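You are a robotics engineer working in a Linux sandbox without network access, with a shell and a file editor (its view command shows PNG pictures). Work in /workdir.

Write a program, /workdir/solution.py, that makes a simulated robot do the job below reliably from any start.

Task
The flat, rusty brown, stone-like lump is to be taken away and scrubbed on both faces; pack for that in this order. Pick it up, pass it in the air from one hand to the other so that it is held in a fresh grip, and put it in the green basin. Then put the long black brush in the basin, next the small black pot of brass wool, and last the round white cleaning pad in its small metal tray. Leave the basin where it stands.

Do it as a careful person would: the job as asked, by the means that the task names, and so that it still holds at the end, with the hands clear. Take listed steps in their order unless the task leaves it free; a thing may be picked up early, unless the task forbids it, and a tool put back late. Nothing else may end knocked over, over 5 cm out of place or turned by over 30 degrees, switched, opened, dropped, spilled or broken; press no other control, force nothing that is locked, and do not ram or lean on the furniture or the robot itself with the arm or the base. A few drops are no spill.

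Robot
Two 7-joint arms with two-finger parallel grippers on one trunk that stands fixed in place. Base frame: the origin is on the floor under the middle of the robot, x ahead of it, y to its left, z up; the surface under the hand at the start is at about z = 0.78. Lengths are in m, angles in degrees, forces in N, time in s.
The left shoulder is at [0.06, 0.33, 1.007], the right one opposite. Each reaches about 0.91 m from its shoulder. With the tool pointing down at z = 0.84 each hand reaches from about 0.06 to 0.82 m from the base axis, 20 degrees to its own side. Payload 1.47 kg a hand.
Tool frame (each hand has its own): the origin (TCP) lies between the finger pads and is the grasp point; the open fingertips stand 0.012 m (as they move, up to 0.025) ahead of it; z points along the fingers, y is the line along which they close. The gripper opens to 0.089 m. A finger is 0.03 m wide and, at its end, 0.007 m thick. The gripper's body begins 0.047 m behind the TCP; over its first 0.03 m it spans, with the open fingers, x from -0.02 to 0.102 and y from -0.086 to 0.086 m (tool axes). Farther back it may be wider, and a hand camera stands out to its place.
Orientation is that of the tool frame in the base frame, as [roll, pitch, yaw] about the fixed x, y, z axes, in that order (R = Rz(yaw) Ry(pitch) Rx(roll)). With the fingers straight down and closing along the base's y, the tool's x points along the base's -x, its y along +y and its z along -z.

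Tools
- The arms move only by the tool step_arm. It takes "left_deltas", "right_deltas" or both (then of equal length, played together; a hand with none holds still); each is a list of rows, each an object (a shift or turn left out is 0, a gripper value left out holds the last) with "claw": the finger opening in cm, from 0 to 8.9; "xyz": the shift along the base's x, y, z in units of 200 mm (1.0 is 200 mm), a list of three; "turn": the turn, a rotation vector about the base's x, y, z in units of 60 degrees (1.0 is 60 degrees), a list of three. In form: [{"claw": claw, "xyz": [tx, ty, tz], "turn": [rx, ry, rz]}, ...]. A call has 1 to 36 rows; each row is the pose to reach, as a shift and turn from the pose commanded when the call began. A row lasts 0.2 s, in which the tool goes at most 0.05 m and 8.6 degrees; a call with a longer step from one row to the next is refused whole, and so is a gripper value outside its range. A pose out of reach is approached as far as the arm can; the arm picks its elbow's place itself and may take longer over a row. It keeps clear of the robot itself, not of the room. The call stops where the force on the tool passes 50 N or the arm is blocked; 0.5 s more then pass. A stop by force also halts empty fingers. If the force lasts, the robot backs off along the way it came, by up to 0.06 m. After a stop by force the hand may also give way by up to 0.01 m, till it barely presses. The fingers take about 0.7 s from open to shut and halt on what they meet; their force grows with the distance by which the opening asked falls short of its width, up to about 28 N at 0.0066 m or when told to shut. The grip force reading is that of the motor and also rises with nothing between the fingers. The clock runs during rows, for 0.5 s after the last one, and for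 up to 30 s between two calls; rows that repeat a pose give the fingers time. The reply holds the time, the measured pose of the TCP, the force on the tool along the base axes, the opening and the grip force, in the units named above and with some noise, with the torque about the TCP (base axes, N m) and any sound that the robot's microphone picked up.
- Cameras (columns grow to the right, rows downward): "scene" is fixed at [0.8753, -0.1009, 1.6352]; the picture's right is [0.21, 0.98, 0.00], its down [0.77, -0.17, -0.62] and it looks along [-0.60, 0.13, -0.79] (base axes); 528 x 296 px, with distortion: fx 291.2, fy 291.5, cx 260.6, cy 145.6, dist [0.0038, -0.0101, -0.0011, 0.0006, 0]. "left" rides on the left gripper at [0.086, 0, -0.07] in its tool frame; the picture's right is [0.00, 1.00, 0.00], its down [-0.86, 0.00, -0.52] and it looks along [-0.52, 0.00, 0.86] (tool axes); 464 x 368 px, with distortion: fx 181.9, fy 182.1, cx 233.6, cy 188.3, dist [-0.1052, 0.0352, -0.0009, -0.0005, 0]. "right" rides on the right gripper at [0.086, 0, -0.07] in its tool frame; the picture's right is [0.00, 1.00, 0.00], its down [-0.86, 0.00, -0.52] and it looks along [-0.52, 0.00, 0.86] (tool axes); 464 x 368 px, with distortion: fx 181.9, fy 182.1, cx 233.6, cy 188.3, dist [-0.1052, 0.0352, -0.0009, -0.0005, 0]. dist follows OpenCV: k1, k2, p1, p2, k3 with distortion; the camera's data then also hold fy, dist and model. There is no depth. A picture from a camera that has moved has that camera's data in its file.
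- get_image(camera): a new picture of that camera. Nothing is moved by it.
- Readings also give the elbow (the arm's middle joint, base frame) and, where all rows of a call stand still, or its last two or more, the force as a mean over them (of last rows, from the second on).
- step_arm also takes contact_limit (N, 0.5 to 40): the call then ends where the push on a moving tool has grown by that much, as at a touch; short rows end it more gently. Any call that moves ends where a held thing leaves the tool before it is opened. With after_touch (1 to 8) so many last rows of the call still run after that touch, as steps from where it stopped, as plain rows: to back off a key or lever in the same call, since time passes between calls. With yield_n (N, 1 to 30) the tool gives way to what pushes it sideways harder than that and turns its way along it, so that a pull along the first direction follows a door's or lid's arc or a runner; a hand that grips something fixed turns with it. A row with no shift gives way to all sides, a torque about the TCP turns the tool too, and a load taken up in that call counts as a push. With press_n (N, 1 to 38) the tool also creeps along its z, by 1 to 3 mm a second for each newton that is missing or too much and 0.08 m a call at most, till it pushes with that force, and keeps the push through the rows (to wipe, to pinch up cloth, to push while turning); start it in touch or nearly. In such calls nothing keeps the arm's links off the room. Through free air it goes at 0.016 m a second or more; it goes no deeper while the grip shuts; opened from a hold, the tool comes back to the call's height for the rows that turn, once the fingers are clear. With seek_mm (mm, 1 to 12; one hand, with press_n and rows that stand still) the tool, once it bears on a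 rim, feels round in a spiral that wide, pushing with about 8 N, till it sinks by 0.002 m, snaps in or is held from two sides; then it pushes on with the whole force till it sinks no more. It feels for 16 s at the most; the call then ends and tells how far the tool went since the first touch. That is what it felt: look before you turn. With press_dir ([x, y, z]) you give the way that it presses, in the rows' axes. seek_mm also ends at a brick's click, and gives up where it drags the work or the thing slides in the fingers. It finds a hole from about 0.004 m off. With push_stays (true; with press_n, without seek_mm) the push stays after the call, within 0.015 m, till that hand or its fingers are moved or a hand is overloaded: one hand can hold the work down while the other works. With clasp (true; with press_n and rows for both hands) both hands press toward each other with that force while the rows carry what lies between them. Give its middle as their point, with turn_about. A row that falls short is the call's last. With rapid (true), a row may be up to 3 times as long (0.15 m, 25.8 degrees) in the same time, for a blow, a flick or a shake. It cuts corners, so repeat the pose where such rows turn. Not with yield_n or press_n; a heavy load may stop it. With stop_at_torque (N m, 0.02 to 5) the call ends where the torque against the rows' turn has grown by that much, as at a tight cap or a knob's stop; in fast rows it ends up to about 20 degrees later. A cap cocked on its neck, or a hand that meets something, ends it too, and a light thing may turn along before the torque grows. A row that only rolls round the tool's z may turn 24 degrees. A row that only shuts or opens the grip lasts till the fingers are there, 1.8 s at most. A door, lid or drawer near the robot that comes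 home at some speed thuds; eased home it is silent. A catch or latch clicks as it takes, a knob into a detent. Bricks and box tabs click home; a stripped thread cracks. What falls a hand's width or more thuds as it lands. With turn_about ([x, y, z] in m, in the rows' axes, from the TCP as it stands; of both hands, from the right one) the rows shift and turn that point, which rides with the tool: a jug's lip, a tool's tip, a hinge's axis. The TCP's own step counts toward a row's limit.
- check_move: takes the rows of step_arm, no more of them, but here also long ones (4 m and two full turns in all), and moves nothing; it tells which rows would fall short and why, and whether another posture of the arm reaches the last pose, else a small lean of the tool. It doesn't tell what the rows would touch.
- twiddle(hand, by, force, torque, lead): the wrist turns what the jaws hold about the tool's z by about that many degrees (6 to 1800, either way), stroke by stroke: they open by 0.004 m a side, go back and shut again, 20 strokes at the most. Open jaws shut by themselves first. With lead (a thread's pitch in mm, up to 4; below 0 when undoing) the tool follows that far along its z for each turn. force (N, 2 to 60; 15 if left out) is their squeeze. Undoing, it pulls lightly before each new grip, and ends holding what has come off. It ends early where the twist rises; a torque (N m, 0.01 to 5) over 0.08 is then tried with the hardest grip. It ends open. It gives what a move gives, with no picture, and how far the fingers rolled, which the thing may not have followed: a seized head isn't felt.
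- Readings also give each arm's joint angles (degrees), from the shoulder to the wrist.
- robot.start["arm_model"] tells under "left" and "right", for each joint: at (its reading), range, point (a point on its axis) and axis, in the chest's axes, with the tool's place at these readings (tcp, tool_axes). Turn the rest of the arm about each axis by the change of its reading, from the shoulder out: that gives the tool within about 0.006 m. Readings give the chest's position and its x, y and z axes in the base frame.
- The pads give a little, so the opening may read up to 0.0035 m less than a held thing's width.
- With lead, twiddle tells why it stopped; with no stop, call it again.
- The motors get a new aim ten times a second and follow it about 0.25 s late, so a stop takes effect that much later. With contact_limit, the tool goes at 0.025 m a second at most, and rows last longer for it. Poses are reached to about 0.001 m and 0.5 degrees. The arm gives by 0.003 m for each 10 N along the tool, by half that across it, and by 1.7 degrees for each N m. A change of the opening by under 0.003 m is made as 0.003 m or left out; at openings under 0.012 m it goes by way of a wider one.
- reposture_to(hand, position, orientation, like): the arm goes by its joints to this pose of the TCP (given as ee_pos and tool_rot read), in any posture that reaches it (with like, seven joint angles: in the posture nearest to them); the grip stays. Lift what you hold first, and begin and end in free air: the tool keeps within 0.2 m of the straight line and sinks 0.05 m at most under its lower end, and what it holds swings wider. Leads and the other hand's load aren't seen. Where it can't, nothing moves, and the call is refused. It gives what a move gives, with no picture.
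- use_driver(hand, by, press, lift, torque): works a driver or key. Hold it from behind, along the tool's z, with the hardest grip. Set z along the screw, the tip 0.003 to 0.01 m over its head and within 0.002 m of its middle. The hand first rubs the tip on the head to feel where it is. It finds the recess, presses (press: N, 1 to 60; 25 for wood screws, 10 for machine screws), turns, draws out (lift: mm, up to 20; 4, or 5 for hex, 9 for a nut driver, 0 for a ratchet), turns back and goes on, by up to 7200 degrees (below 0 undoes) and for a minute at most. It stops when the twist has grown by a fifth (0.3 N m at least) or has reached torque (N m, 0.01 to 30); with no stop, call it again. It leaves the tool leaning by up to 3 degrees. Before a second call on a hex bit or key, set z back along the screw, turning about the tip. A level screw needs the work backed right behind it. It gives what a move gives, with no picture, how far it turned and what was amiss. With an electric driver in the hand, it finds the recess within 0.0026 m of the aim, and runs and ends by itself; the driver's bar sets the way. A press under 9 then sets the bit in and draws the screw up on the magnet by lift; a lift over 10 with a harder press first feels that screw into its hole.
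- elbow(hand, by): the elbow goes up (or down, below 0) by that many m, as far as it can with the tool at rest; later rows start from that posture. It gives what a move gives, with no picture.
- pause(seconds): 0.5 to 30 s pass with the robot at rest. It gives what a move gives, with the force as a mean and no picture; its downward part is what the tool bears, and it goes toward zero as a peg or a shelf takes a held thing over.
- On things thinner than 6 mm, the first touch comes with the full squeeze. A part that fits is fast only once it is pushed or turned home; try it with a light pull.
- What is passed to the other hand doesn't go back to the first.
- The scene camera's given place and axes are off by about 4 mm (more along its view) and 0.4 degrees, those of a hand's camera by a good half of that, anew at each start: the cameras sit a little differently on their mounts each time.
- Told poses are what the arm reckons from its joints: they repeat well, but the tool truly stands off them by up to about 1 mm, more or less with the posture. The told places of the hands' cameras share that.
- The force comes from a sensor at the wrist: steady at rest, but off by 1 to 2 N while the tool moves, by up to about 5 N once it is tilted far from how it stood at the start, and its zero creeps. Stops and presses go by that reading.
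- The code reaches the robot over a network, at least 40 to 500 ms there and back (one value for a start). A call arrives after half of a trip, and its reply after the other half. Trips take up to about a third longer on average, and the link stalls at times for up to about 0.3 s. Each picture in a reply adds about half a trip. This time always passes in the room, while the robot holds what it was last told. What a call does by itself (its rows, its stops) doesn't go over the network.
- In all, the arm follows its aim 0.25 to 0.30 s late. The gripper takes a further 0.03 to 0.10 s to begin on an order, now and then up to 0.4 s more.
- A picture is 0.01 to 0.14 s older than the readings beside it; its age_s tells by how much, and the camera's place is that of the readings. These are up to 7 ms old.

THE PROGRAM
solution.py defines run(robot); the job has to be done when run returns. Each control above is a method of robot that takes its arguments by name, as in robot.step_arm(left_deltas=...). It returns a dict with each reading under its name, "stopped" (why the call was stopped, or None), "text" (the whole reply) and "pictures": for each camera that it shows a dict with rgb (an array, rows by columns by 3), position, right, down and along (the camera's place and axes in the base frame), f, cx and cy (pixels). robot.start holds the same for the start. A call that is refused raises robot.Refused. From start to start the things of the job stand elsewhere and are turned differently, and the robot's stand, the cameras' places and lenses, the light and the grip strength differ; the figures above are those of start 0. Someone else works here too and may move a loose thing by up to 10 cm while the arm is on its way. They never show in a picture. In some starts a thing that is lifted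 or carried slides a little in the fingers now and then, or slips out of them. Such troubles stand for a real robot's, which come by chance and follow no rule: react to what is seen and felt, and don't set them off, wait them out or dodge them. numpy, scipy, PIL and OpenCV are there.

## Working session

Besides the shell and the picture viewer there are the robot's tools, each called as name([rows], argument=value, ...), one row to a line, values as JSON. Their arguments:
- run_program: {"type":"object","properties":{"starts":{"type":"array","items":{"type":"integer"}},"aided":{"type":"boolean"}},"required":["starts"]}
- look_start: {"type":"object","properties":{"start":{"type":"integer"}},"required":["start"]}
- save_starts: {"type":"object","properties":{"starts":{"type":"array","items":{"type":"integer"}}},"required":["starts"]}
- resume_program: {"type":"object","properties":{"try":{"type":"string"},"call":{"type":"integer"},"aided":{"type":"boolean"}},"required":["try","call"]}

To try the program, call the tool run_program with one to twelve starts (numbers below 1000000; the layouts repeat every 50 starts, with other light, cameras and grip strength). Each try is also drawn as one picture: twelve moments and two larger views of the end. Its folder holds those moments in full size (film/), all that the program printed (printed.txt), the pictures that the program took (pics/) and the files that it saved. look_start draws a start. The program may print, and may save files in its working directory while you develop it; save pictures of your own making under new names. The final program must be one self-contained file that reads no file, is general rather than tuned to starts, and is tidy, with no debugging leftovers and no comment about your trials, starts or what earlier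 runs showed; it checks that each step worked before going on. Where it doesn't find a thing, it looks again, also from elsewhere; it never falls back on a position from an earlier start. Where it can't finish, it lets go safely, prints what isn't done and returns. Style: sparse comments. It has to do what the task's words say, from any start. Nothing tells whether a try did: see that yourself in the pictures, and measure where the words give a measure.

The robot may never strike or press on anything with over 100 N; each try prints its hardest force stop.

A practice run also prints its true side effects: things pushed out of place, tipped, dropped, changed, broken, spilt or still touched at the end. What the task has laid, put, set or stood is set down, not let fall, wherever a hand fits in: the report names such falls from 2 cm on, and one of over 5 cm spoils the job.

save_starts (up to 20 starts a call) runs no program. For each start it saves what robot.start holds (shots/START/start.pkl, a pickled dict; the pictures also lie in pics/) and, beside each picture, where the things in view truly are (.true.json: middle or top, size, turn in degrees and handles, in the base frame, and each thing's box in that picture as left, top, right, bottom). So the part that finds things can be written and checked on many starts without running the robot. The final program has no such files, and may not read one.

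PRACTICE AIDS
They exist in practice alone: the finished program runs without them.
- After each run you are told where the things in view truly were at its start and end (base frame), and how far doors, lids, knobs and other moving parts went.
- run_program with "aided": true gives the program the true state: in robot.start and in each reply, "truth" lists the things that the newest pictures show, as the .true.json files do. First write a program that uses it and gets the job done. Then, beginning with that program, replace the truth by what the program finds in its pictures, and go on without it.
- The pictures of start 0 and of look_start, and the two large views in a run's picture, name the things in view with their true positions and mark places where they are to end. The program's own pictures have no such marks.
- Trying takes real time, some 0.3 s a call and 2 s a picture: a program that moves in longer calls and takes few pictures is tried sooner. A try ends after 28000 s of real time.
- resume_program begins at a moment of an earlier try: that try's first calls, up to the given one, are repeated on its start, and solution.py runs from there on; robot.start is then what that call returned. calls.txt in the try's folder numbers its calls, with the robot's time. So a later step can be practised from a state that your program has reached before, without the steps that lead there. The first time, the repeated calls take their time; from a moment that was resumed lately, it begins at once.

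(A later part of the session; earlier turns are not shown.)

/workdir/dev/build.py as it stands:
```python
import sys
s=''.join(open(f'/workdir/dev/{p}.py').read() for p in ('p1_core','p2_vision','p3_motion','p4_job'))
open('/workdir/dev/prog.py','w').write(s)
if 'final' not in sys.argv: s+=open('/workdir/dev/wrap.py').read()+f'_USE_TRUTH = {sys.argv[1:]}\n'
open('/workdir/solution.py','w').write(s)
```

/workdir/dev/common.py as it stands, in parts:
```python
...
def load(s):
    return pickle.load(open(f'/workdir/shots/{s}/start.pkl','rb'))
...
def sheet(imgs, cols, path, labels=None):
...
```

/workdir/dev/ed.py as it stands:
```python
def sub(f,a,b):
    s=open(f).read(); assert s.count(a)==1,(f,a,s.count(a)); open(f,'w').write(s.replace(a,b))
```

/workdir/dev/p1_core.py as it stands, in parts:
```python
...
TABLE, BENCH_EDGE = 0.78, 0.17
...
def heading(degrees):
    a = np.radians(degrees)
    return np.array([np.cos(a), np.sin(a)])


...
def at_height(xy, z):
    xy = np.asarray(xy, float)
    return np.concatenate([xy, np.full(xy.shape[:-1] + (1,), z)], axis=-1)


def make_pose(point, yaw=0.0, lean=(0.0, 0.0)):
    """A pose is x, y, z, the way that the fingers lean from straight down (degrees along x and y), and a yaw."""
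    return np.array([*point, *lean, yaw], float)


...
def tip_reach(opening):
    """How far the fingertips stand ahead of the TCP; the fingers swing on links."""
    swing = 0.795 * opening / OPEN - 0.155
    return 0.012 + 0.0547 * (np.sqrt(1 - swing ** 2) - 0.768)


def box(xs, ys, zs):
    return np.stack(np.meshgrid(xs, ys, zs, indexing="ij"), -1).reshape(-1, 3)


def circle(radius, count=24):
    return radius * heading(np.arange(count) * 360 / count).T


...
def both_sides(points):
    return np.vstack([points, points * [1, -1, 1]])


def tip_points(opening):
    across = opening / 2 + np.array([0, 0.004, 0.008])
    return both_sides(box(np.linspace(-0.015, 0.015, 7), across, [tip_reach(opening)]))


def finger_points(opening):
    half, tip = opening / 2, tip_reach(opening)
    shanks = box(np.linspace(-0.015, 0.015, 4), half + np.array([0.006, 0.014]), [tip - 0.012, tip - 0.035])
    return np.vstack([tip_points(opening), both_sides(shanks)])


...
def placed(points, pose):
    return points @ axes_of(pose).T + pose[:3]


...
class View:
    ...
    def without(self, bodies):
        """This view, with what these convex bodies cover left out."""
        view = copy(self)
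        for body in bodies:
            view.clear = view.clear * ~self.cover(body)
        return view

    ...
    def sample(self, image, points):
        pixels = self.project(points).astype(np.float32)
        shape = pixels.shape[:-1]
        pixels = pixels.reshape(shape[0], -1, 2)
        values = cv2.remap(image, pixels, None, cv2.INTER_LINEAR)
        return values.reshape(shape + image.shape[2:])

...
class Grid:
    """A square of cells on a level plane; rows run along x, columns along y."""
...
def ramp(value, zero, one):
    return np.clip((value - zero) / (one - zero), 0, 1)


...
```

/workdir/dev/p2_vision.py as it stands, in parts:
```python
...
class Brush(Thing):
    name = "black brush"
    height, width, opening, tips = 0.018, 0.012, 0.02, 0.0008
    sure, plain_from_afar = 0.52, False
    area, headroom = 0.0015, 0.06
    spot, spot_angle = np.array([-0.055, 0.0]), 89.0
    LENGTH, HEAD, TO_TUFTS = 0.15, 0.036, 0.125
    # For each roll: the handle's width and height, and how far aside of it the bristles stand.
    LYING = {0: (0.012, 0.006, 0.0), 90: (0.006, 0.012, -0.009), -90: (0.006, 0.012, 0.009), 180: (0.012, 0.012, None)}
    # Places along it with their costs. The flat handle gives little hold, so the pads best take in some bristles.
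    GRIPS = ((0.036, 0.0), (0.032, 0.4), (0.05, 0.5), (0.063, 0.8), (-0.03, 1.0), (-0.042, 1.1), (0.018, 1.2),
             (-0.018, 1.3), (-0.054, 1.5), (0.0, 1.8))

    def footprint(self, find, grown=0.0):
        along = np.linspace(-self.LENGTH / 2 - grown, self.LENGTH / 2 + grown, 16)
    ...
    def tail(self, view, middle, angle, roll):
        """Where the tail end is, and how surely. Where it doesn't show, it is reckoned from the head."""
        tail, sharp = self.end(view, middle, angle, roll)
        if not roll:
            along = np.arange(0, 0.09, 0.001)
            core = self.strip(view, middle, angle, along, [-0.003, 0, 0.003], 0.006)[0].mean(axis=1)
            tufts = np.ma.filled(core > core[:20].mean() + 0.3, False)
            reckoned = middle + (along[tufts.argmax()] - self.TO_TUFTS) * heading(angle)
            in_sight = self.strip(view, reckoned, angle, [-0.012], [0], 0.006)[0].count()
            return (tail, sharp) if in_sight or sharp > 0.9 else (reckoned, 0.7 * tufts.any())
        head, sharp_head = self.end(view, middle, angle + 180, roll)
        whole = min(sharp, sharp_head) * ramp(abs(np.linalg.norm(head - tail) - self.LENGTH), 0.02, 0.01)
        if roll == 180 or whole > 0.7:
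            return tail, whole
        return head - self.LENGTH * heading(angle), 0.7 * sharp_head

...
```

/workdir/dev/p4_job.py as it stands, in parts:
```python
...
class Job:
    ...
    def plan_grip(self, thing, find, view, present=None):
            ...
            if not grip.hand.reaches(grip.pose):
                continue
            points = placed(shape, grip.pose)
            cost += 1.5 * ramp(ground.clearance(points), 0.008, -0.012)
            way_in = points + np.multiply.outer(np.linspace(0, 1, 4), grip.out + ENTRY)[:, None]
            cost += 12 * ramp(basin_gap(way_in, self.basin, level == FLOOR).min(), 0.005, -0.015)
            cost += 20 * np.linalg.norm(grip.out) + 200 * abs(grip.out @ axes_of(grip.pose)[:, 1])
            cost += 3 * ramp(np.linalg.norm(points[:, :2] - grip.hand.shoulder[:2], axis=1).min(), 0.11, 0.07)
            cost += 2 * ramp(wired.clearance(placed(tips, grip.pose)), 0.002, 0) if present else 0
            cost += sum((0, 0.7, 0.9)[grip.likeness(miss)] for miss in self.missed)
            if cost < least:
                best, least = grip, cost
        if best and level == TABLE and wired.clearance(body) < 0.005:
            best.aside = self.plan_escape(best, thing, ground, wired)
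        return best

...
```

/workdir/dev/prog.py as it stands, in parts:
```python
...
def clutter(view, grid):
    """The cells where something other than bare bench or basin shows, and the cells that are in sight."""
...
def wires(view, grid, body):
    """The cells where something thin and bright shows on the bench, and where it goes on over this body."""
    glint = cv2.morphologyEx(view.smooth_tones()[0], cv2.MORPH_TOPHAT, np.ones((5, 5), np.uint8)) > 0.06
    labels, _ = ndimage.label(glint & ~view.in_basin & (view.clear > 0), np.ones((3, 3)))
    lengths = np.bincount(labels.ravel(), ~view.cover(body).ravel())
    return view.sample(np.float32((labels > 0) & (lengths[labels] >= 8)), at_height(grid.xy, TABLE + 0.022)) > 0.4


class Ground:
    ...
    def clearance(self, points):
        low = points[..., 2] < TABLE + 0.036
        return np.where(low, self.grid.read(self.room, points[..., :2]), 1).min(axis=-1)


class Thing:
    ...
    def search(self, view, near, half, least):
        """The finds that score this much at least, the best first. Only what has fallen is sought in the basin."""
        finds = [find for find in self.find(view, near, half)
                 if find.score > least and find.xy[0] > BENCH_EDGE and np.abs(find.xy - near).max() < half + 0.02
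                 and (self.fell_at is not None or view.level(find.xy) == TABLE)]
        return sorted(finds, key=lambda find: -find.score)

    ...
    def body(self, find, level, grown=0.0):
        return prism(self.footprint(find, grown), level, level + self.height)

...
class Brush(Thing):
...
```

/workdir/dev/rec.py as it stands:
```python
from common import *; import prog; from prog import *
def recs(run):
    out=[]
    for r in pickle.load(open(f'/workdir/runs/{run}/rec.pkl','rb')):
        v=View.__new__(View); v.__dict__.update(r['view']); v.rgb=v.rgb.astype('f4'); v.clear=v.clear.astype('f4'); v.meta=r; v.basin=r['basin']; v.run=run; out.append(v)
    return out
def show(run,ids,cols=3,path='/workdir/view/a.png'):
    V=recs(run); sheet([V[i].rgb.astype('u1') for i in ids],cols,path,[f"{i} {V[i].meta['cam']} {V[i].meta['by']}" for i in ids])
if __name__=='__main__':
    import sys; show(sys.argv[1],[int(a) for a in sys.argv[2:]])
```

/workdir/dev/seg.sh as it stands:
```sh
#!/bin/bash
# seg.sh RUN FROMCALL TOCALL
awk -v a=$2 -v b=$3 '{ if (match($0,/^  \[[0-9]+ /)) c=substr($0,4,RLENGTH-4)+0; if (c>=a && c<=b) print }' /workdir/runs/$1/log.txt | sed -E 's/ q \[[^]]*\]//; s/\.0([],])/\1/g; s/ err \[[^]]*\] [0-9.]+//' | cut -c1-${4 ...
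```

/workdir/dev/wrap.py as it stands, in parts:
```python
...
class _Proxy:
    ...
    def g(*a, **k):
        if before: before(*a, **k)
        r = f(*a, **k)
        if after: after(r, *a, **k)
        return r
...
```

View /workdir/runs/030_start341/film.png

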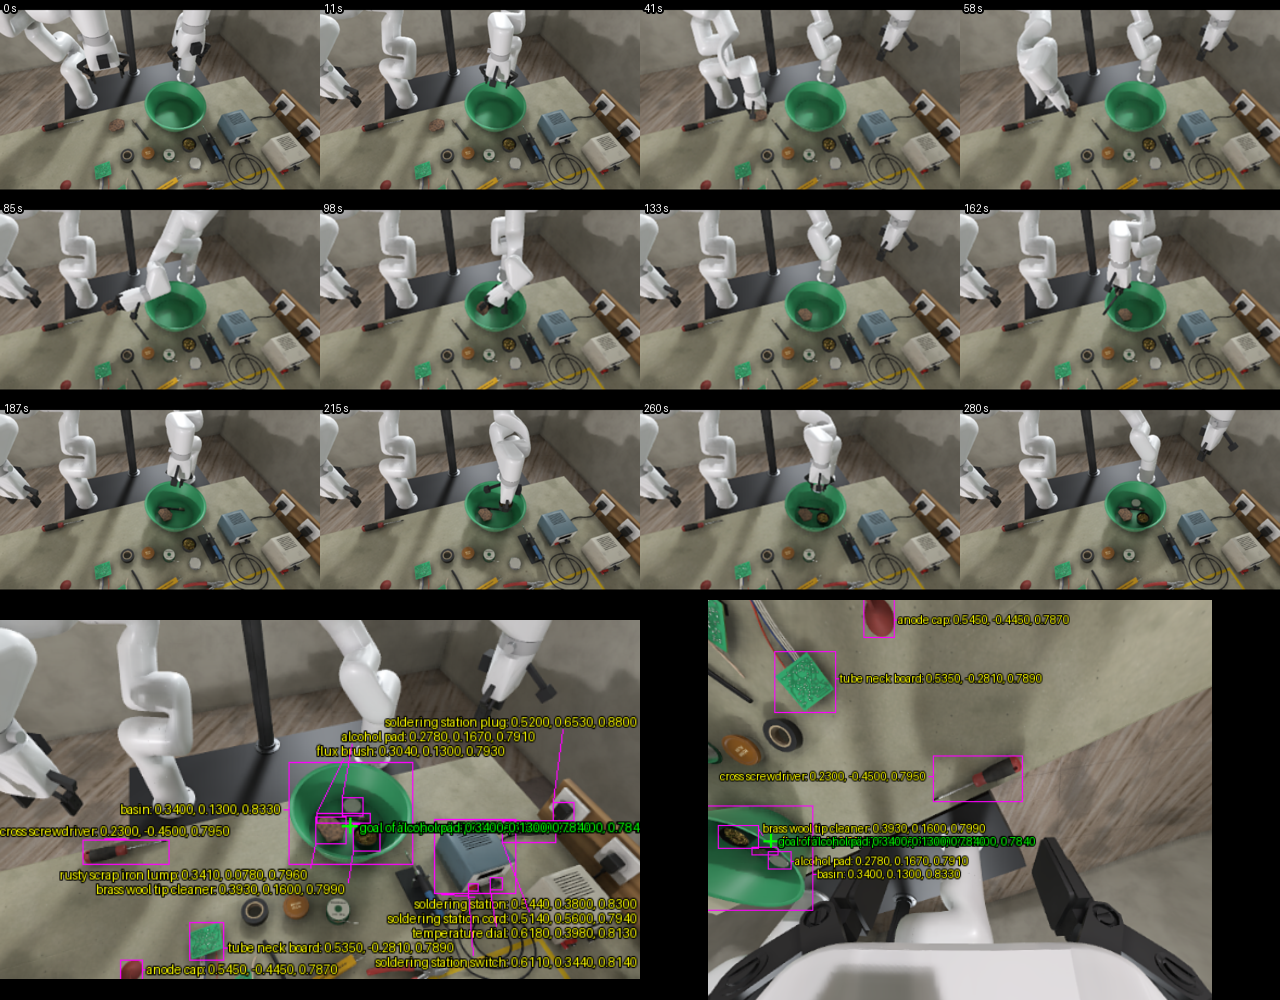

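```bash
cd /workdir/dev; ./seg.sh 030_start309 46 70 200; python rec.py 030_start309 9 10 11; python - <<'E'
from rec import *
V=recs('030_start309')
ims=[]
for i in (9,10,11):
    v=V[i]; g=Grid([0.62,-0.03],0.1,0.0004)
    ims.append(v.sample(v.rgb,at_height(g.xy[::-1,::-1],TABLE+0.01)).astype('u1'))
sheet(ims,3,'/workdir/view/b.png',['9','10','11'])
E
```

```text
  [46 131s] l [0.611, 0.082, 1.023] [20, -9, -24]  w 0.0799 F [0.3, 0.1, 0]  
  pic 9 left survey call 48
  find black brush pic 9 score 1.00 [0.63, -0.037] ang 91 roll 0 ERR [0.9, 1] yaw 0.1 tilt 0
  grip ('left', [0.629, -0.001, 0.805], [0, -0, -89], False)
  [49 139s] l [0.629, -0.001, 0.935] [0, -0, -89]  w 0.0887 F [0.4, 0.3, -0.1]  
  pic 10 left look_closely call 50
  find black brush pic 10 score 1.00 [0.629, -0.038] ang 91 roll 0 ERR [0, -0] yaw 0.1 tilt 0
  grip ('left', [0.628, -0.002, 0.805], [0, -0, -89], False)
CLOSE_ON black brush
  [52 144s] l [0.628, -0.002, 0.935] [0, -0, -89]  w 0.0203 F [0.5, 0.2, 0.1]  
  [53 149s] l [0.628, -0.002, 0.845] [0, -0, -89] T w 0.0203 F [0.2, 0.2, 0] IN [36, 0, 56] tilt 0 yaw -180 
  pic 11 left close_on call 54
  find black brush pic 11 score 0.99 [0.63, -0.038] ang 92 roll 0 ERR [0.6, -0] yaw 0.6 tilt 0
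  find black brush pic 11 score 0.37 [0.63, -0.045] ang 94 roll 0 ERR [1, -6.8] yaw 3.1 tilt 0
  [55 152s] l [0.629, -0.002, 0.835] [0, -0, -88]  w 0.0203 F [0.1, -0.1, -0.1] IN [36, 0, 47] tilt 0 yaw 180 
  [56 155s] l [0.629, -0.002, 0.805] [0, -0, -88] T w 0.0203 F [-0.2, -0.4, 0.8] IN [35, -0, 31] tilt 0 yaw 180 stopped in row 9 (left hand): the force on the tool changed by as much
  [57 157s] l [0.628, -0.003, 0.935] [-0, -0, -89]  w 0.0203 F [0.1, 0, -0.1]  
  [58 159s] l [0.628, -0.002, 0.935] [0, -0, -89]  w 0.0203 F [0.4, 0.1, 0]  
  pic 12 left look_closely call 59
  find black brush pic 12 score 0.98 [0.629, -0.039] ang 91 roll 0 ERR [-0.3, -1] yaw 0.4 tilt 0
  grip ('left', [0.627, 0.011, 0.805], [0, -0, -89], False)
CLOSE_ON black brush
  [60 162s] l [0.627, 0.011, 0.935] [0, -0, -89]  w 0.0203 F [0.2, 0.2, 0]  
  [61 168s] l [0.627, 0.011, 0.845] [0, -0, -89] T w 0.0203 F [0, 0.1, 0.2] IN [49, 0, 56] tilt 0 yaw 180 
  pic 13 left close_on call 62
  find black brush pic 13 score 0.70 [0.63, -0.045] ang 91 roll 0 ERR [0.7, -7] yaw 0.5 tilt 0
  [63 171s] l [0.628, 0.005, 0.835] [0, -0, -89]  w 0.0203 F [0, 0, 0.5] IN [44, 0, 46] tilt 0 yaw 180 
  MOVED call 64 solder reel [0.566, -0.023, 0.794] -> [0.57, -0.021, 0.802] d 0.009 yaw 74.0 -> 77.0 tilt 34
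  [64 175s] l [0.628, 0.005, 0.805] [0, -0, -89] T w 0.0203 F [0, 0.3, 0.7] IN [43, 0, 16] tilt 0 yaw 180 
  squeeze left 0.0121 27.7 [-0.2, 0.1, 0.3]
  MOVED call 67 solder reel [0.57, -0.021, 0.802] -> [0.563, -0.024, 0.794] d 0.011 yaw 74.0 -> 69.0 tilt 0
  [67 180s] l [0.628, 0.005, 0.995] [-0, 0, -89]  w 0.0121 F [-0.1, 0.1, -0.2] IN [43, -0, 17] tilt 0 yaw 180 
PUT_IN_BASIN black brush
  place [0.314, 0.137, 0.81] [-0, 0, -112] rel [-0.044, 0.012] room 0.009
  [68 186s] l [0.314, 0.137, 0.995] [-0, 0, -112]  w 0.0121 F [0.4, 0.1, -0.1] IN [42, -0, 16] tilt 0 yaw 180 
  pic 14 scene follow_basin call 69
  follow False
  [70 188s] l [0.314, 0.137, 0.995] [-0, 0, -112]  w 0.0121 F [0.4, 0.2, -0.3] IN [43, -1, 17] tilt 1 yaw 180 
```

View /workdir/view/a.png

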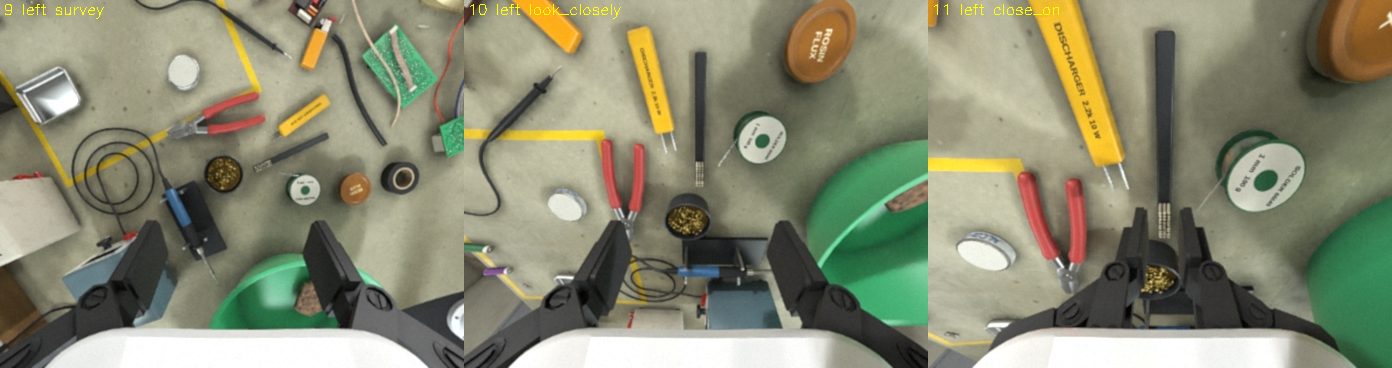

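```bash
cd /workdir/dev; cat > t16.py <<'E'
from rec import *
import sys
ims=[];lab=[]
for a in sys.argv[1:]:
    run,i=a.split(':'); v=recs(run)[int(i)]; k=v.meta['known']['flux brush']; c=np.array(k['centre'][:2]); b=Brush()
    f=b.search(v,c,0.04,0.3)[0]
    g=Grid(f.xy,0.16,0.002); w=wires(v,g,b.body(f,TABLE,0.004))
    taken,seen=clutter(v.without([b.body(f,TABLE,0.004)]),g)
    G=Grid(f.xy,0.1,0.0004)
    im=v.sample(v.rgb,at_height(G.xy,TABLE+0.022)).astype('u1').copy()
    px=lambda p:tuple(((np.asarray(p)[:2]-G.xy[0,0])/G.cell).round().astype(int)[::-1].tolist())
    for p in g.xy[w]: cv2.circle(im,px(p),1,(255,0,255),-1)
    for off,col in ((0.036,(255,0,0)),(0.05,(0,0,255))):
        pose=make_pose([*(f.xy+off*heading(f.angle)),0.805],f.angle+180)
        for p in placed(tip_points(0.02),pose): cv2.circle(im,px(p),1,col,-1)
    r=v.meta['known'].get('solder reel'); print(a,r and r['centre'], [ (n,t['centre'],t.get('size')) for n,t in v.meta['known'].items() if 'solder' in n and 'ing' not in n])
    ims.append(im); lab.append(a)
sheet(ims,3,'/workdir/view/a.png',lab)
E
python t16.py 030_start309:10 030_start309:11 030_start309:12
```

```text
030_start309:10 [0.566, -0.022, 0.794] [('solder reel', [0.566, -0.022, 0.794], [0.074, 0.062, 0.029])]
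030_start309:11 [0.566, -0.022, 0.794] [('solder reel', [0.566, -0.022, 0.794], [0.074, 0.062, 0.029])]
030_start309:12 [0.566, -0.023, 0.794] [('solder reel', [0.566, -0.023, 0.794], [0.074, 0.062, 0.029])]
```

View /workdir/view/a.png

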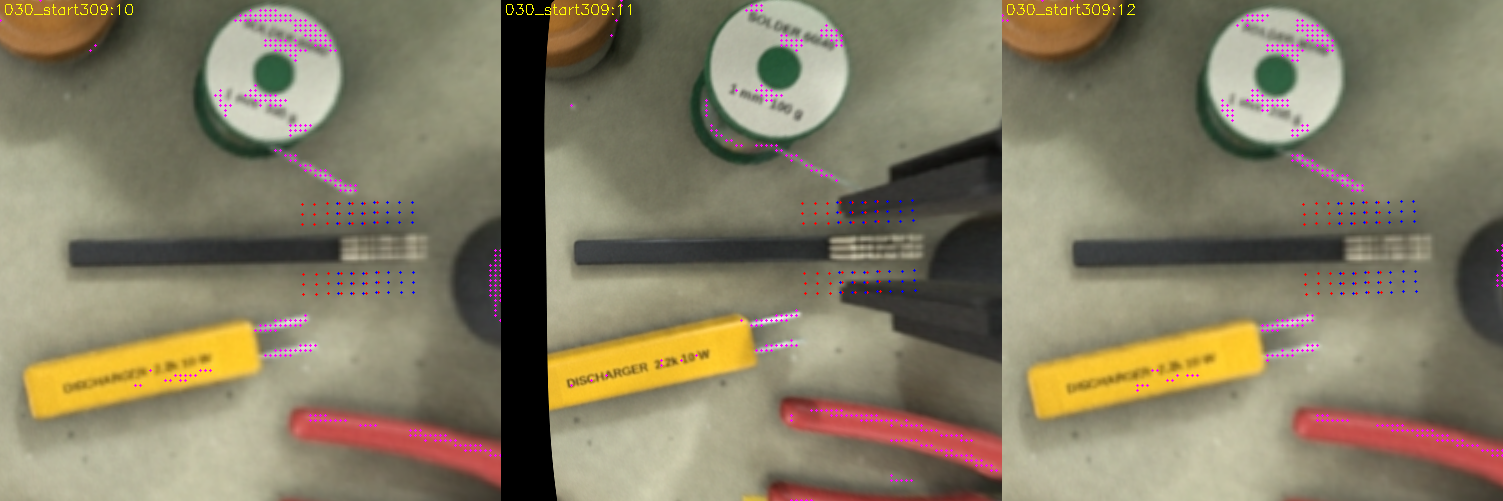

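```bash
cd /workdir/dev; cat t11.py; cat > /tmp/e.py <<'E'
import sys; sys.path.insert(0,'/workdir/dev')
from ed import sub
sub('p2_vision.py','''            reckoned = middle + (along[tufts.argmax()] - self.TO_TUFTS) * heading(angle)
''','''            shade = np.ma.masked_where(np.cumsum(tufts) > 0, core - 5 * along).argmin()
            reckoned = middle + (along[shade] - self.TO_TUFTS) * heading(angle)
''')
sub('p2_vision.py','0.15, 0.036, 0.125','0.15, 0.036, 0.117')
E
python /tmp/e.py; python build.py; cp /tmp/c.pkl /tmp/b.pkl; python t14.py /tmp/c.pkl; python - <<'E'
import pickle
B=pickle.load(open('/tmp/c.pkl','rb'))
for b in B:
    if b[4] and 0.6<b[4]<=0.7: print(b)
E
```

```text
# replay plan_grip on recorded hover views
from rec import *
import sys, types
def mkjob(v):
    job=Job.__new__(Job); job.basin=v.basin; job.passed=True; job.missed=[]
    for side in ('left','right'):
        h=Hand.__new__(Hand); h.job=job; h.side=side; h.outward=1 if side=='left' else -1; h.shoulder=np.array([0.06,0.33*h.outward,1.007]); h.load=None; setattr(job,side,h)
    return job
NAME={'Lump': 'rusty scrap iron lump', 'Brush': 'flux brush', 'Pot': 'brass wool tip cleaner', 'Pad': 'alcohol pad'}
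if __name__=='__main__':
  runs=sorted(os.path.basename(d) for p in sys.argv[2:] for d in glob.glob(f'/workdir/runs/{p}*') if os.path.exists(d+'/rec.pkl'))
  ims=[];lab=[]
  for run in runs:
    V=[v for v in recs(run) if v.meta['by']=='look_closely' and v.meta['thing']==sys.argv[1] and NAME[sys.argv[1]] in v.truth]
    if not V: continue
    v=V[-1]; thing=getattr(prog,sys.argv[1])(); job=mkjob(v); job.passed=sys.argv[1]!='Lump'
    t=v.truth[NAME[sys.argv[1]]]; f=job.recognise(thing,v,np.array(t['centre'][:2]),0.1,0.3)
    if not f: print(run,'none'); continue
    g=job.plan_grip(thing,f,v); g=g and job.plan_grip(thing,f,v,g)
    if not g: print(run,'no grip'); continue
    grid=Grid(f.xy,0.16,0.002); w=v.without([thing.body(f,TABLE,0.004)]); thin=wires(v,grid,thing.body(f,TABLE,0.004)); taken,seen=clutter(w,grid); W=Ground(grid,thin)
    pts=placed(gripper_points(thing.opening),g.pose)
    print(run,g.hand.side,'off %.3f'%((g.hold.xy-f.xy)@heading(f.angle)),'lean',g.lean,'cost %.2f'%g.cost,'wire: finger %.1f body %.1f'%(1000*W.clearance(placed(tip_points(thing.opening),g.pose)),1000*W.clearance(thing.body(f,TABLE))),g.aside is not None and np.round(g.aside[:2]*1000))
    G=Grid(f.xy,0.1,0.0008); im=v.sample(v.rgb,at_height(G.xy,TABLE+0.012)).astype('u1').copy()
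    im[grid.read((taken&seen).astype('f4'),G.xy)>0.5,2]=255; im[grid.read(thin.astype('f4'),G.xy)>0.5]=(255,0,0)
    px=lambda p: tuple(int(x) for x in ((p[:2]-G.xy[0,0])/G.cell)[::-1])
    for p in pts[pts[:,2]<TABLE+0.036]: cv2.circle(im,px(p),1,(255,255,255),-1)
    if g.aside is not None: cv2.arrowedLine(im,px(g.pose),px(g.pose[:3]+g.aside),(0,255,0),2)
    ims.append(im); lab.append(run[:3]+' '+run[9:])
  sheet(ims[:32],8,'/workdir/view/a.png',lab)
293 missed [('027_start109', 11, 'close_on'), ('027_start122', 11, 'close_on'), ('028_start141', 15, 'close_on'), ('028_start141', 16, 'look_closely'), ('028_start141', 17, 'look_closely'), ('028_start141', 20, 'look_closely'), ('030_start342', 14, 'close_on')]
survey missed 13
false 81 [('028_start137', 14, 'close_on', [(0.62, [0.0, -0.004])]), ('028_start141', 19, 'survey', [(0.67, [0.292, 0.317])]), ('029_start245', 9, 'survey', [(0.57, [0.033, 0.272])])]
big err [('026_start134', 19, 'close_on', 0.45, [3.9, 1.0]), ('027_start142', 12, 'survey', 1.0, [-4.6, -2.4]), ('029_start248', 12, 'survey', 0.86, [3.7, -2.1])]
('026_start134', 15, 'survey', True, 0.7, [1.7, -0.8], [])
('027_start109', 13, 'close_on', True, 0.69, [-1.1, -0.2], [])
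('027_start122', 12, 'look_closely', True, 0.63, [2.0, -1.5], [])
('028_start122', 11, 'close_on', True, 0.7, [0.9, -1.5], [])
('028_start122', 12, 'look_closely', True, 0.66, [0.9, -1.1], [])
('028_start136', 10, 'look_closely', True, 0.7, [2.0, 0.6], [])
('028_start137', 14, 'close_on', True, 0.69, [3.0, 0.7], [(0.62, [0.0, -0.004])])
('029_start204', 17, 'close_on', True, 0.63, [0.7, -1.5], [])
('029_start213', 12, 'close_on', True, 0.7, [1.3, -0.3], [(0.31, [-0.023, -0.001])])
('029_start213', 14, 'close_on', True, 0.7, [-0.1, -0.4], [])
('029_start213', 16, 'close_on', True, 0.7, [-1.0, 0.4], [])
('029_start213', 17, 'look_closely', True, 0.7, [-0.1, -0.5], [])
('029_start213', 20, 'close_on', True, 0.69, [0.7, 0.7], [])
('029_start241', 12, 'close_on', True, 0.7, [0.5, 0.5], [])
('030_start309', 13, 'close_on', True, 0.7, [-1.0, -0.6], [])
```

```bash
cd /workdir/dev; sed -i "s/'cost %.2f'%g.cost,//" t11.py; python t11.py Brush 027 028 029 030 > /tmp/o1; python - <<'E'
import sys; sys.path.insert(0,'/workdir/dev')
from ed import sub
sub('p4_job.py','''2 * ramp(wired.clearance(placed(tips, grip.pose)), 0.002, 0) if present''','''2 * ramp(wired.clearance(placed(tips, grip.pose)), 0.008, 0.003) if present''')
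E
python build.py; python t11.py Brush 027 028 029 030 > /tmp/o2; paste /tmp/o1 /tmp/o2 | sed 's/wire: finger//g; s/_start/ /g; s/False//g' | awk -F'\t' '{split($2,a," "); $2=""; for(i=3;i<=14;i++) $2=$2" "a[i]; print}'
```

```text
027 109 left off 0.050 lean 0  9.1 body -1.2 [29. -8.]  left off 0.050 lean 0 9.1 body -1.2 [29. -8.]  
027 110 left off 0.036 lean 0  3.0 body 6.1   left off 0.018 lean 0 16.3 body 6.1    
027 111 left off 0.032 lean 0  2.5 body 3.3 [  8. -29.]  left off 0.018 lean 0 12.9 body 3.3 [ 8. -29.] 
027 117 left off 0.036 lean 0  2.4 body 5.7   left off 0.018 lean 0 12.9 body 5.7    
027 121 left off 0.036 lean 0  2.3 body 4.0 [10. 17.]  left off 0.018 lean 0 16.7 body 4.0 [ 8. -29.] 
027 122 left off 0.063 lean 0  13.3 body 10.2   left off 0.063 lean 0 13.3 body 10.2    
027 133 left off 0.036 lean 0  2.6 body 5.7   left off 0.018 lean 0 12.9 body 5.7    
027 135 left off 0.036 lean 0  3.6 body 7.8   left off 0.018 lean 0 15.4 body 7.8    
027 139 left off 0.036 lean 0  2.4 body 3.8 [9. 5.]  left off 0.036 lean 20 8.2 body 3.8 [10. -3.]  
027 142 left off 0.036 lean 0  69.9 body 53.8   left off 0.036 lean 0 69.9 body 53.8    
027 144 left off 0.036 lean 0  2.4 body 4.6 [10. 17.]  left off 0.018 lean 0 12.8 body 4.6 [ 5. -19.] 
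027 175 left off 0.036 lean 0  6.5 body 4.9 [10. -3.]  left off 0.032 lean 0 10.5 body 4.9 [ 8. -29.] 
028 107 left off 0.036 lean 0  2.5 body 5.6   left off 0.018 lean 0 14.6 body 5.6    
028 109 left off 0.036 lean 0  5.6 body 17.3   left off 0.036 lean 0 5.6 body 17.3    
028 120 left off 0.036 lean 0  4.9 body 14.6   left off 0.018 lean 0 13.2 body 14.6    
028 122 left off 0.036 lean 0  3.1 body 11.9   left off -0.042 lean 0 24.2 body 11.9    
028 135 left off 0.036 lean 0  3.5 body 5.1   left off 0.036 lean 25 9.0 body 5.1    
028 136 left off -0.030 lean 0  30.1 body 1.6 [ 10. -17.]  left off -0.030 lean 0 30.1 body 1.6 [ 10. -17.] 
028 137 left off 0.036 lean 15  2.0 body 2.1 [14. 14.]  left off -0.030 lean 0 32.5 body 2.1 [9. 5.]  
028 138 left off 0.036 lean 0  3.4 body 4.8 [  8. -29.]  left off 0.032 lean 0 6.2 body 4.8 [ 5. -19.] 
028 140 left off 0.036 lean 0  2.4 body 5.4   left off 0.018 lean 0 16.3 body 5.4    
028 141 left off 0.036 lean 15  37.1 body 24.9   left off 0.036 lean 15 37.1 body 24.9    
028 143 left off -0.030 lean 0  37.0 body 1.2 [ 10. -17.]  left off -0.030 lean 0 37.0 body 1.2 [ 10. -17.] 
028 164 left off 0.032 lean 0  2.7 body 2.8 [ 15. -26.]  left off -0.030 lean 0 37.3 body 2.8 [10. 0.]  
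029 204 left off 0.036 lean 15  44.3 body 39.6   left off 0.036 lean 15 44.3 body 39.6    
029 205 left off 0.036 lean 0  1000.0 body 1000.0   left off 0.036 lean 0 1000.0 body 1000.0    
029 213 right off 0.036 lean 0  8.5 body 17.5   right off 0.036 lean 0 8.5 body 17.5    
029 219 left off 0.036 lean 0  2.3 body 4.1 [9. 5.]  left off 0.018 lean 0 15.4 body 4.1 [ 8. -29.] 
029 227 left off 0.036 lean 0  3.0 body 8.0   left off 0.018 lean 0 15.4 body 8.0    
029 231 right off 0.036 lean 0  53.5 body 35.2   right off 0.036 lean 0 53.5 body 35.2    
029 241 left off 0.063 lean 0  118.1 body 72.8   left off 0.063 lean 0 118.1 body 72.8    
029 245 left off 0.036 lean 0  2.5 body 4.2 [  8. -29.]  left off 0.018 lean 0 12.9 body 4.2 [ 5. -19.] 
029 246 left off 0.036 lean 0  2.3 body 5.2   left off 0.018 lean 0 14.2 body 5.2    
029 247 left off 0.036 lean 0  3.5 body 5.0 [10. 17.]  left off 0.018 lean 0 14.6 body 5.0 [ 8. -29.] 
029 248 left off 0.036 lean 0  2.1 body 5.0   left off 0.018 lean 0 12.9 body 5.0    
029 249 left off 0.036 lean 0  2.3 body 5.6   left off 0.018 lean 0 12.9 body 5.6    
030 304 left off 0.036 lean 15  44.2 body 39.6   left off 0.036 lean 15 44.2 body 39.6    
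030 305 left off 0.036 lean 0  73.0 body 55.9   left off 0.036 lean 0 73.0 body 55.9    
030 309 left off 0.036 lean 0  5.0 body 17.0   left off 0.036 lean 0 5.0 body 17.0    
030 311 left off 0.036 lean 0  2.6 body 5.5   left off 0.018 lean 0 14.2 body 5.5    
030 313 right off 0.036 lean 0  38.1 body 22.8   right off 0.036 lean 0 38.1 body 22.8    
030 322 left off 0.036 lean 0  3.6 body 4.1 [  8. -29.]  left off 0.032 lean 0 7.0 body 4.1 [ 5. -19.] 
030 327 left off 0.036 lean 0  2.2 body 3.8 [7. 7.]  left off 0.018 lean 0 12.9 body 3.8 [ -0. -30.] 
030 331 right off 0.036 lean 0  53.6 body 34.8   right off 0.036 lean 0 53.6 body 34.8    
030 335 left off 0.036 lean 0  2.6 body 5.0 [  5. -19.]  left off 0.036 lean 20 8.2 body 5.0 [ 8. 29.] 
030 339 left off 0.036 lean 0  2.2 body 5.5   left off 0.018 lean 0 15.5 body 5.5    
030 341 left off 0.063 lean 8  120.3 body 102.6   left off 0.063 lean 8 120.3 body 102.6    
030 342 left off 0.036 lean 0  52.5 body 37.9   left off 0.036 lean 0 52.5 body 37.9    
```

```bash
cd /workdir/dev; python - <<'E'
from rec import *
for d in sorted(glob.glob('/workdir/runs/0[23][0789]_*')):
    run=d.split('/')[-1]
    if run<'027' or not os.path.exists(d+'/rec.pkl'): continue
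    R=pickle.load(open(d+'/rec.pkl','rb'))
    B=[r for r in R if r['thing']=='Brush' and r['by']=='close_on']
    if not B: continue
    a=B[-1]['known']; b=R[-1]['known']
    if 'solder reel' not in a: continue
    ra,rb=a['solder reel'],b['solder reel']; br=a['flux brush']
    if np.linalg.norm(np.array(br['centre'][:2])-ra['centre'][:2])>0.12: continue
    p=B[-1]['left']
    print(run, 'tcp-reel',np.round((p[:2]-ra['centre'][:2])*1000), 'reel yaw',ra['yaw'],'->',rb['yaw'],'moved',np.round((np.array(rb['centre'])-ra['centre'])*1000)[:2], 'w',B[-1]['widths'][0])
E
python - <<'E'
import sys; sys.path.insert(0,'/workdir/dev')
from rec import *
V=recs('030_start309')
im=V[11].rgb.astype('u1')[180:330,170:300]
ims=[cv2.resize((255*(im/255.)**0.5).astype('u1'),None,fx=4,fy=4,interpolation=cv2.INTER_CUBIC)]
im=V[10].rgb.astype('u1')[200:350,70:200]
ims.append(cv2.resize((255*(im/255.)**0.5).astype('u1'),None,fx=4,fy=4,interpolation=cv2.INTER_CUBIC))
im=V[6].rgb.astype('u1')[60:210,167:297]
ims.append(cv2.resize((255*(im/255.)**0.5).astype('u1'),None,fx=4,fy=4,interpolation=cv2.INTER_CUBIC))
sheet(ims,3,'/workdir/view/a.png',['a','b','c'])
E
```

```text
027_start109 tcp-reel [35. 34.] reel yaw 70.0 -> 39.0 moved [38. 11.] w 0.0224
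027_start110 tcp-reel [53. -8.] reel yaw 70.0 -> 70.0 moved [0. 0.] w 0.0216
027_start111 tcp-reel [51. -5.] reel yaw 70.0 -> 70.0 moved [0. 0.] w 0.0216
027_start117 tcp-reel [52. -6.] reel yaw 70.0 -> 70.0 moved [0. 0.] w 0.0225
027_start121 tcp-reel [52. -6.] reel yaw 70.0 -> 70.0 moved [0. 0.] w 0.0218
027_start122 tcp-reel [80. 13.] reel yaw 70.0 -> 70.0 moved [0. 0.] w 0.0215
027_start133 tcp-reel [52. -7.] reel yaw 70.0 -> 70.0 moved [0. 0.] w 0.0224
027_start135 tcp-reel [53. -8.] reel yaw 70.0 -> 70.0 moved [0. 0.] w 0.0216
027_start139 tcp-reel [52. -7.] reel yaw 70.0 -> 70.0 moved [0. 0.] w 0.0223
027_start144 tcp-reel [52. -9.] reel yaw 70.0 -> 70.0 moved [0. 0.] w 0.0217
027_start175 tcp-reel [52. -7.] reel yaw 70.0 -> 70.0 moved [0. 0.] w 0.0216
028_start107 tcp-reel [52. -6.] reel yaw 70.0 -> 70.0 moved [0. 0.] w 0.0195
028_start109 tcp-reel [62. 35.] reel yaw 74.0 -> 74.0 moved [0. 0.] w 0.0203
028_start120 tcp-reel [ 69. -24.] reel yaw 70.0 -> 70.0 moved [0. 0.] w 0.02
028_start122 tcp-reel [-246.  392.] reel yaw 70.0 -> 70.0 moved [0. 0.] w 0.0195
028_start135 tcp-reel [52. -8.] reel yaw 70.0 -> 70.0 moved [0. 0.] w 0.0196
028_start136 tcp-reel [-246.  442.] reel yaw 70.0 -> 70.0 moved [0. 0.] w 0.0888
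028_start137 tcp-reel [-246.  442.] reel yaw 70.0 -> 70.0 moved [0. 0.] w 0.0888
028_start138 tcp-reel [53. -7.] reel yaw 70.0 -> 70.0 moved [0. 0.] w 0.0204
028_start140 tcp-reel [53. -7.] reel yaw 70.0 -> 70.0 moved [0. 0.] w 0.02
028_start143 tcp-reel [-246.  443.] reel yaw 70.0 -> 70.0 moved [0. 0.] w 0.0883
028_start164 tcp-reel [-246.  442.] reel yaw 70.0 -> 70.0 moved [0. 0.] w 0.0888
029_start219 tcp-reel [52. -7.] reel yaw 70.0 -> 70.0 moved [0. 0.] w 0.0195
029_start227 tcp-reel [51. -9.] reel yaw 70.0 -> 70.0 moved [0. 0.] w 0.0204
029_start245 tcp-reel [52. -6.] reel yaw 70.0 -> 70.0 moved [0. 0.] w 0.0195
029_start246 tcp-reel [51. -6.] reel yaw 70.0 -> 70.0 moved [0. 0.] w 0.0203
029_start247 tcp-reel [52. -6.] reel yaw 70.0 -> 70.0 moved [0. 0.] w 0.0203
029_start248 tcp-reel [54. -5.] reel yaw 70.0 -> 70.0 moved [0. 0.] w 0.0196
029_start249 tcp-reel [52. -8.] reel yaw 70.0 -> 70.0 moved [0. 0.] w 0.0196
030_start309 tcp-reel [62. 33.] reel yaw 74.0 -> 69.0 moved [-3. -1.] w 0.0203
030_start311 tcp-reel [51. -8.] reel yaw 70.0 -> 70.0 moved [0. 0.] w 0.02
030_start322 tcp-reel [51. -7.] reel yaw 70.0 -> 70.0 moved [0. 0.] w 0.0205
030_start327 tcp-reel [52. -6.] reel yaw 70.0 -> 70.0 moved [0. 0.] w 0.0195
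030_start335 tcp-reel [52. -7.] reel yaw 70.0 -> 70.0 moved [0. 0.] w 0.0204
030_start339 tcp-reel [52. -7.] reel yaw 70.0 -> 70.0 moved [0. 0.] w 0.0196
```

View /workdir/view/a.png

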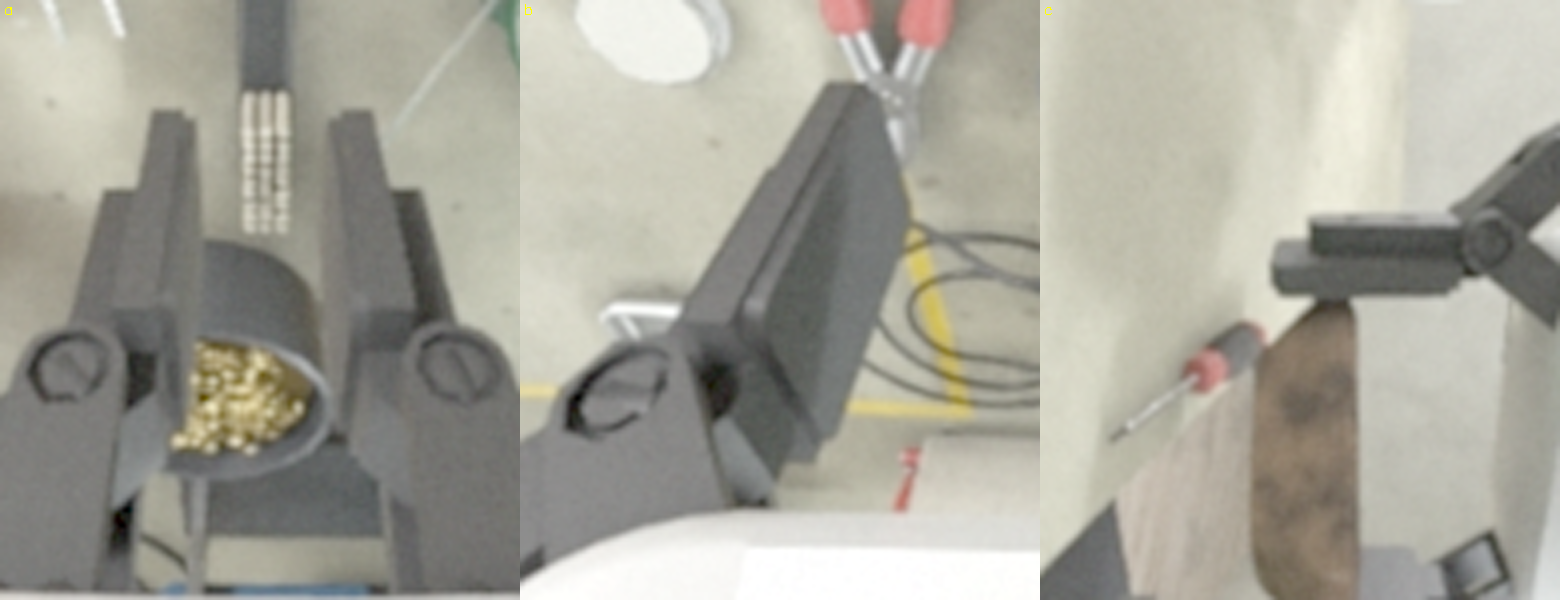

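```bash
cd /workdir/dev; python - <<'E'
import sys; sys.path.insert(0,'/workdir/dev')
from ed import sub
sub('p4_job.py','''2 * ramp(wired.clearance(placed(tips, grip.pose)), 0.008, 0.003) if present''','''2 * ramp(wired.clearance(placed(tips, grip.pose)), 0.002, 0) if present''')
sub('p1_core.py','''    across = opening / 2 + np.array([0, 0.004, 0.008])
    return both_sides(box(np.linspace(-0.015, 0.015, 7), across, [tip_reach(opening)]))
''','''    half, tip = opening / 2, tip_reach(opening)
    pads = box(np.linspace(-0.015, 0.015, 7), half + np.array([0, 0.004, 0.008]), [tip])
    return both_sides(np.vstack([pads, box([-0.005, 0, 0.005], [half + 0.0135], [tip - 0.008])]))
''')
E
python build.py; python t11.py Brush 027 028 029 030 > /tmp/o2; paste /tmp/o1 /tmp/o2 | sed 's/wire: finger//g; s/_start/ /g; s/False//g; s/body [0-9.-]*//g' | awk -F'\t' '{split($1,b," "); split($2,a," "); if (a[5]!=b[5] || a[7]!=b[7] || a[8]<2.5) print}'
```

```text
027 117 left off 0.036 lean 0  2.4  	027 117 left off 0.036 lean 0  2.4  
027 121 left off 0.036 lean 0  2.3  [10. 17.]	027 121 left off 0.036 lean 0  2.3  [10. 17.]
027 139 left off 0.036 lean 0  2.4  [9. 5.]	027 139 left off 0.036 lean 0  2.4  [9. 5.]
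027 144 left off 0.036 lean 0  2.4  [10. 17.]	027 144 left off 0.036 lean 0  2.4  [10. 17.]
028 109 left off 0.036 lean 0  5.6  	028 109 left off 0.063 lean 0  6.4  
028 137 left off 0.036 lean 15  2.0  [14. 14.]	028 137 left off -0.030 lean 0  27.0  [9. 5.]
028 140 left off 0.036 lean 0  2.4  	028 140 left off 0.036 lean 0  2.4  
029 219 left off 0.036 lean 0  2.3  [9. 5.]	029 219 left off 0.036 lean 0  2.3  [9. 5.]
029 246 left off 0.036 lean 0  2.3  	029 246 left off 0.036 lean 0  2.3  
029 248 left off 0.036 lean 0  2.1  	029 248 left off 0.036 lean 0  2.1  
029 249 left off 0.036 lean 0  2.3  	029 249 left off 0.036 lean 0  2.3  
030 309 left off 0.036 lean 0  5.0  	030 309 left off 0.063 lean 0  6.1  
030 327 left off 0.036 lean 0  2.2  [7. 7.]	030 327 left off 0.036 lean 0  2.2  [7. 7.]
030 339 left off 0.036 lean 0  2.2  	030 339 left off 0.036 lean 0  2.2  
```

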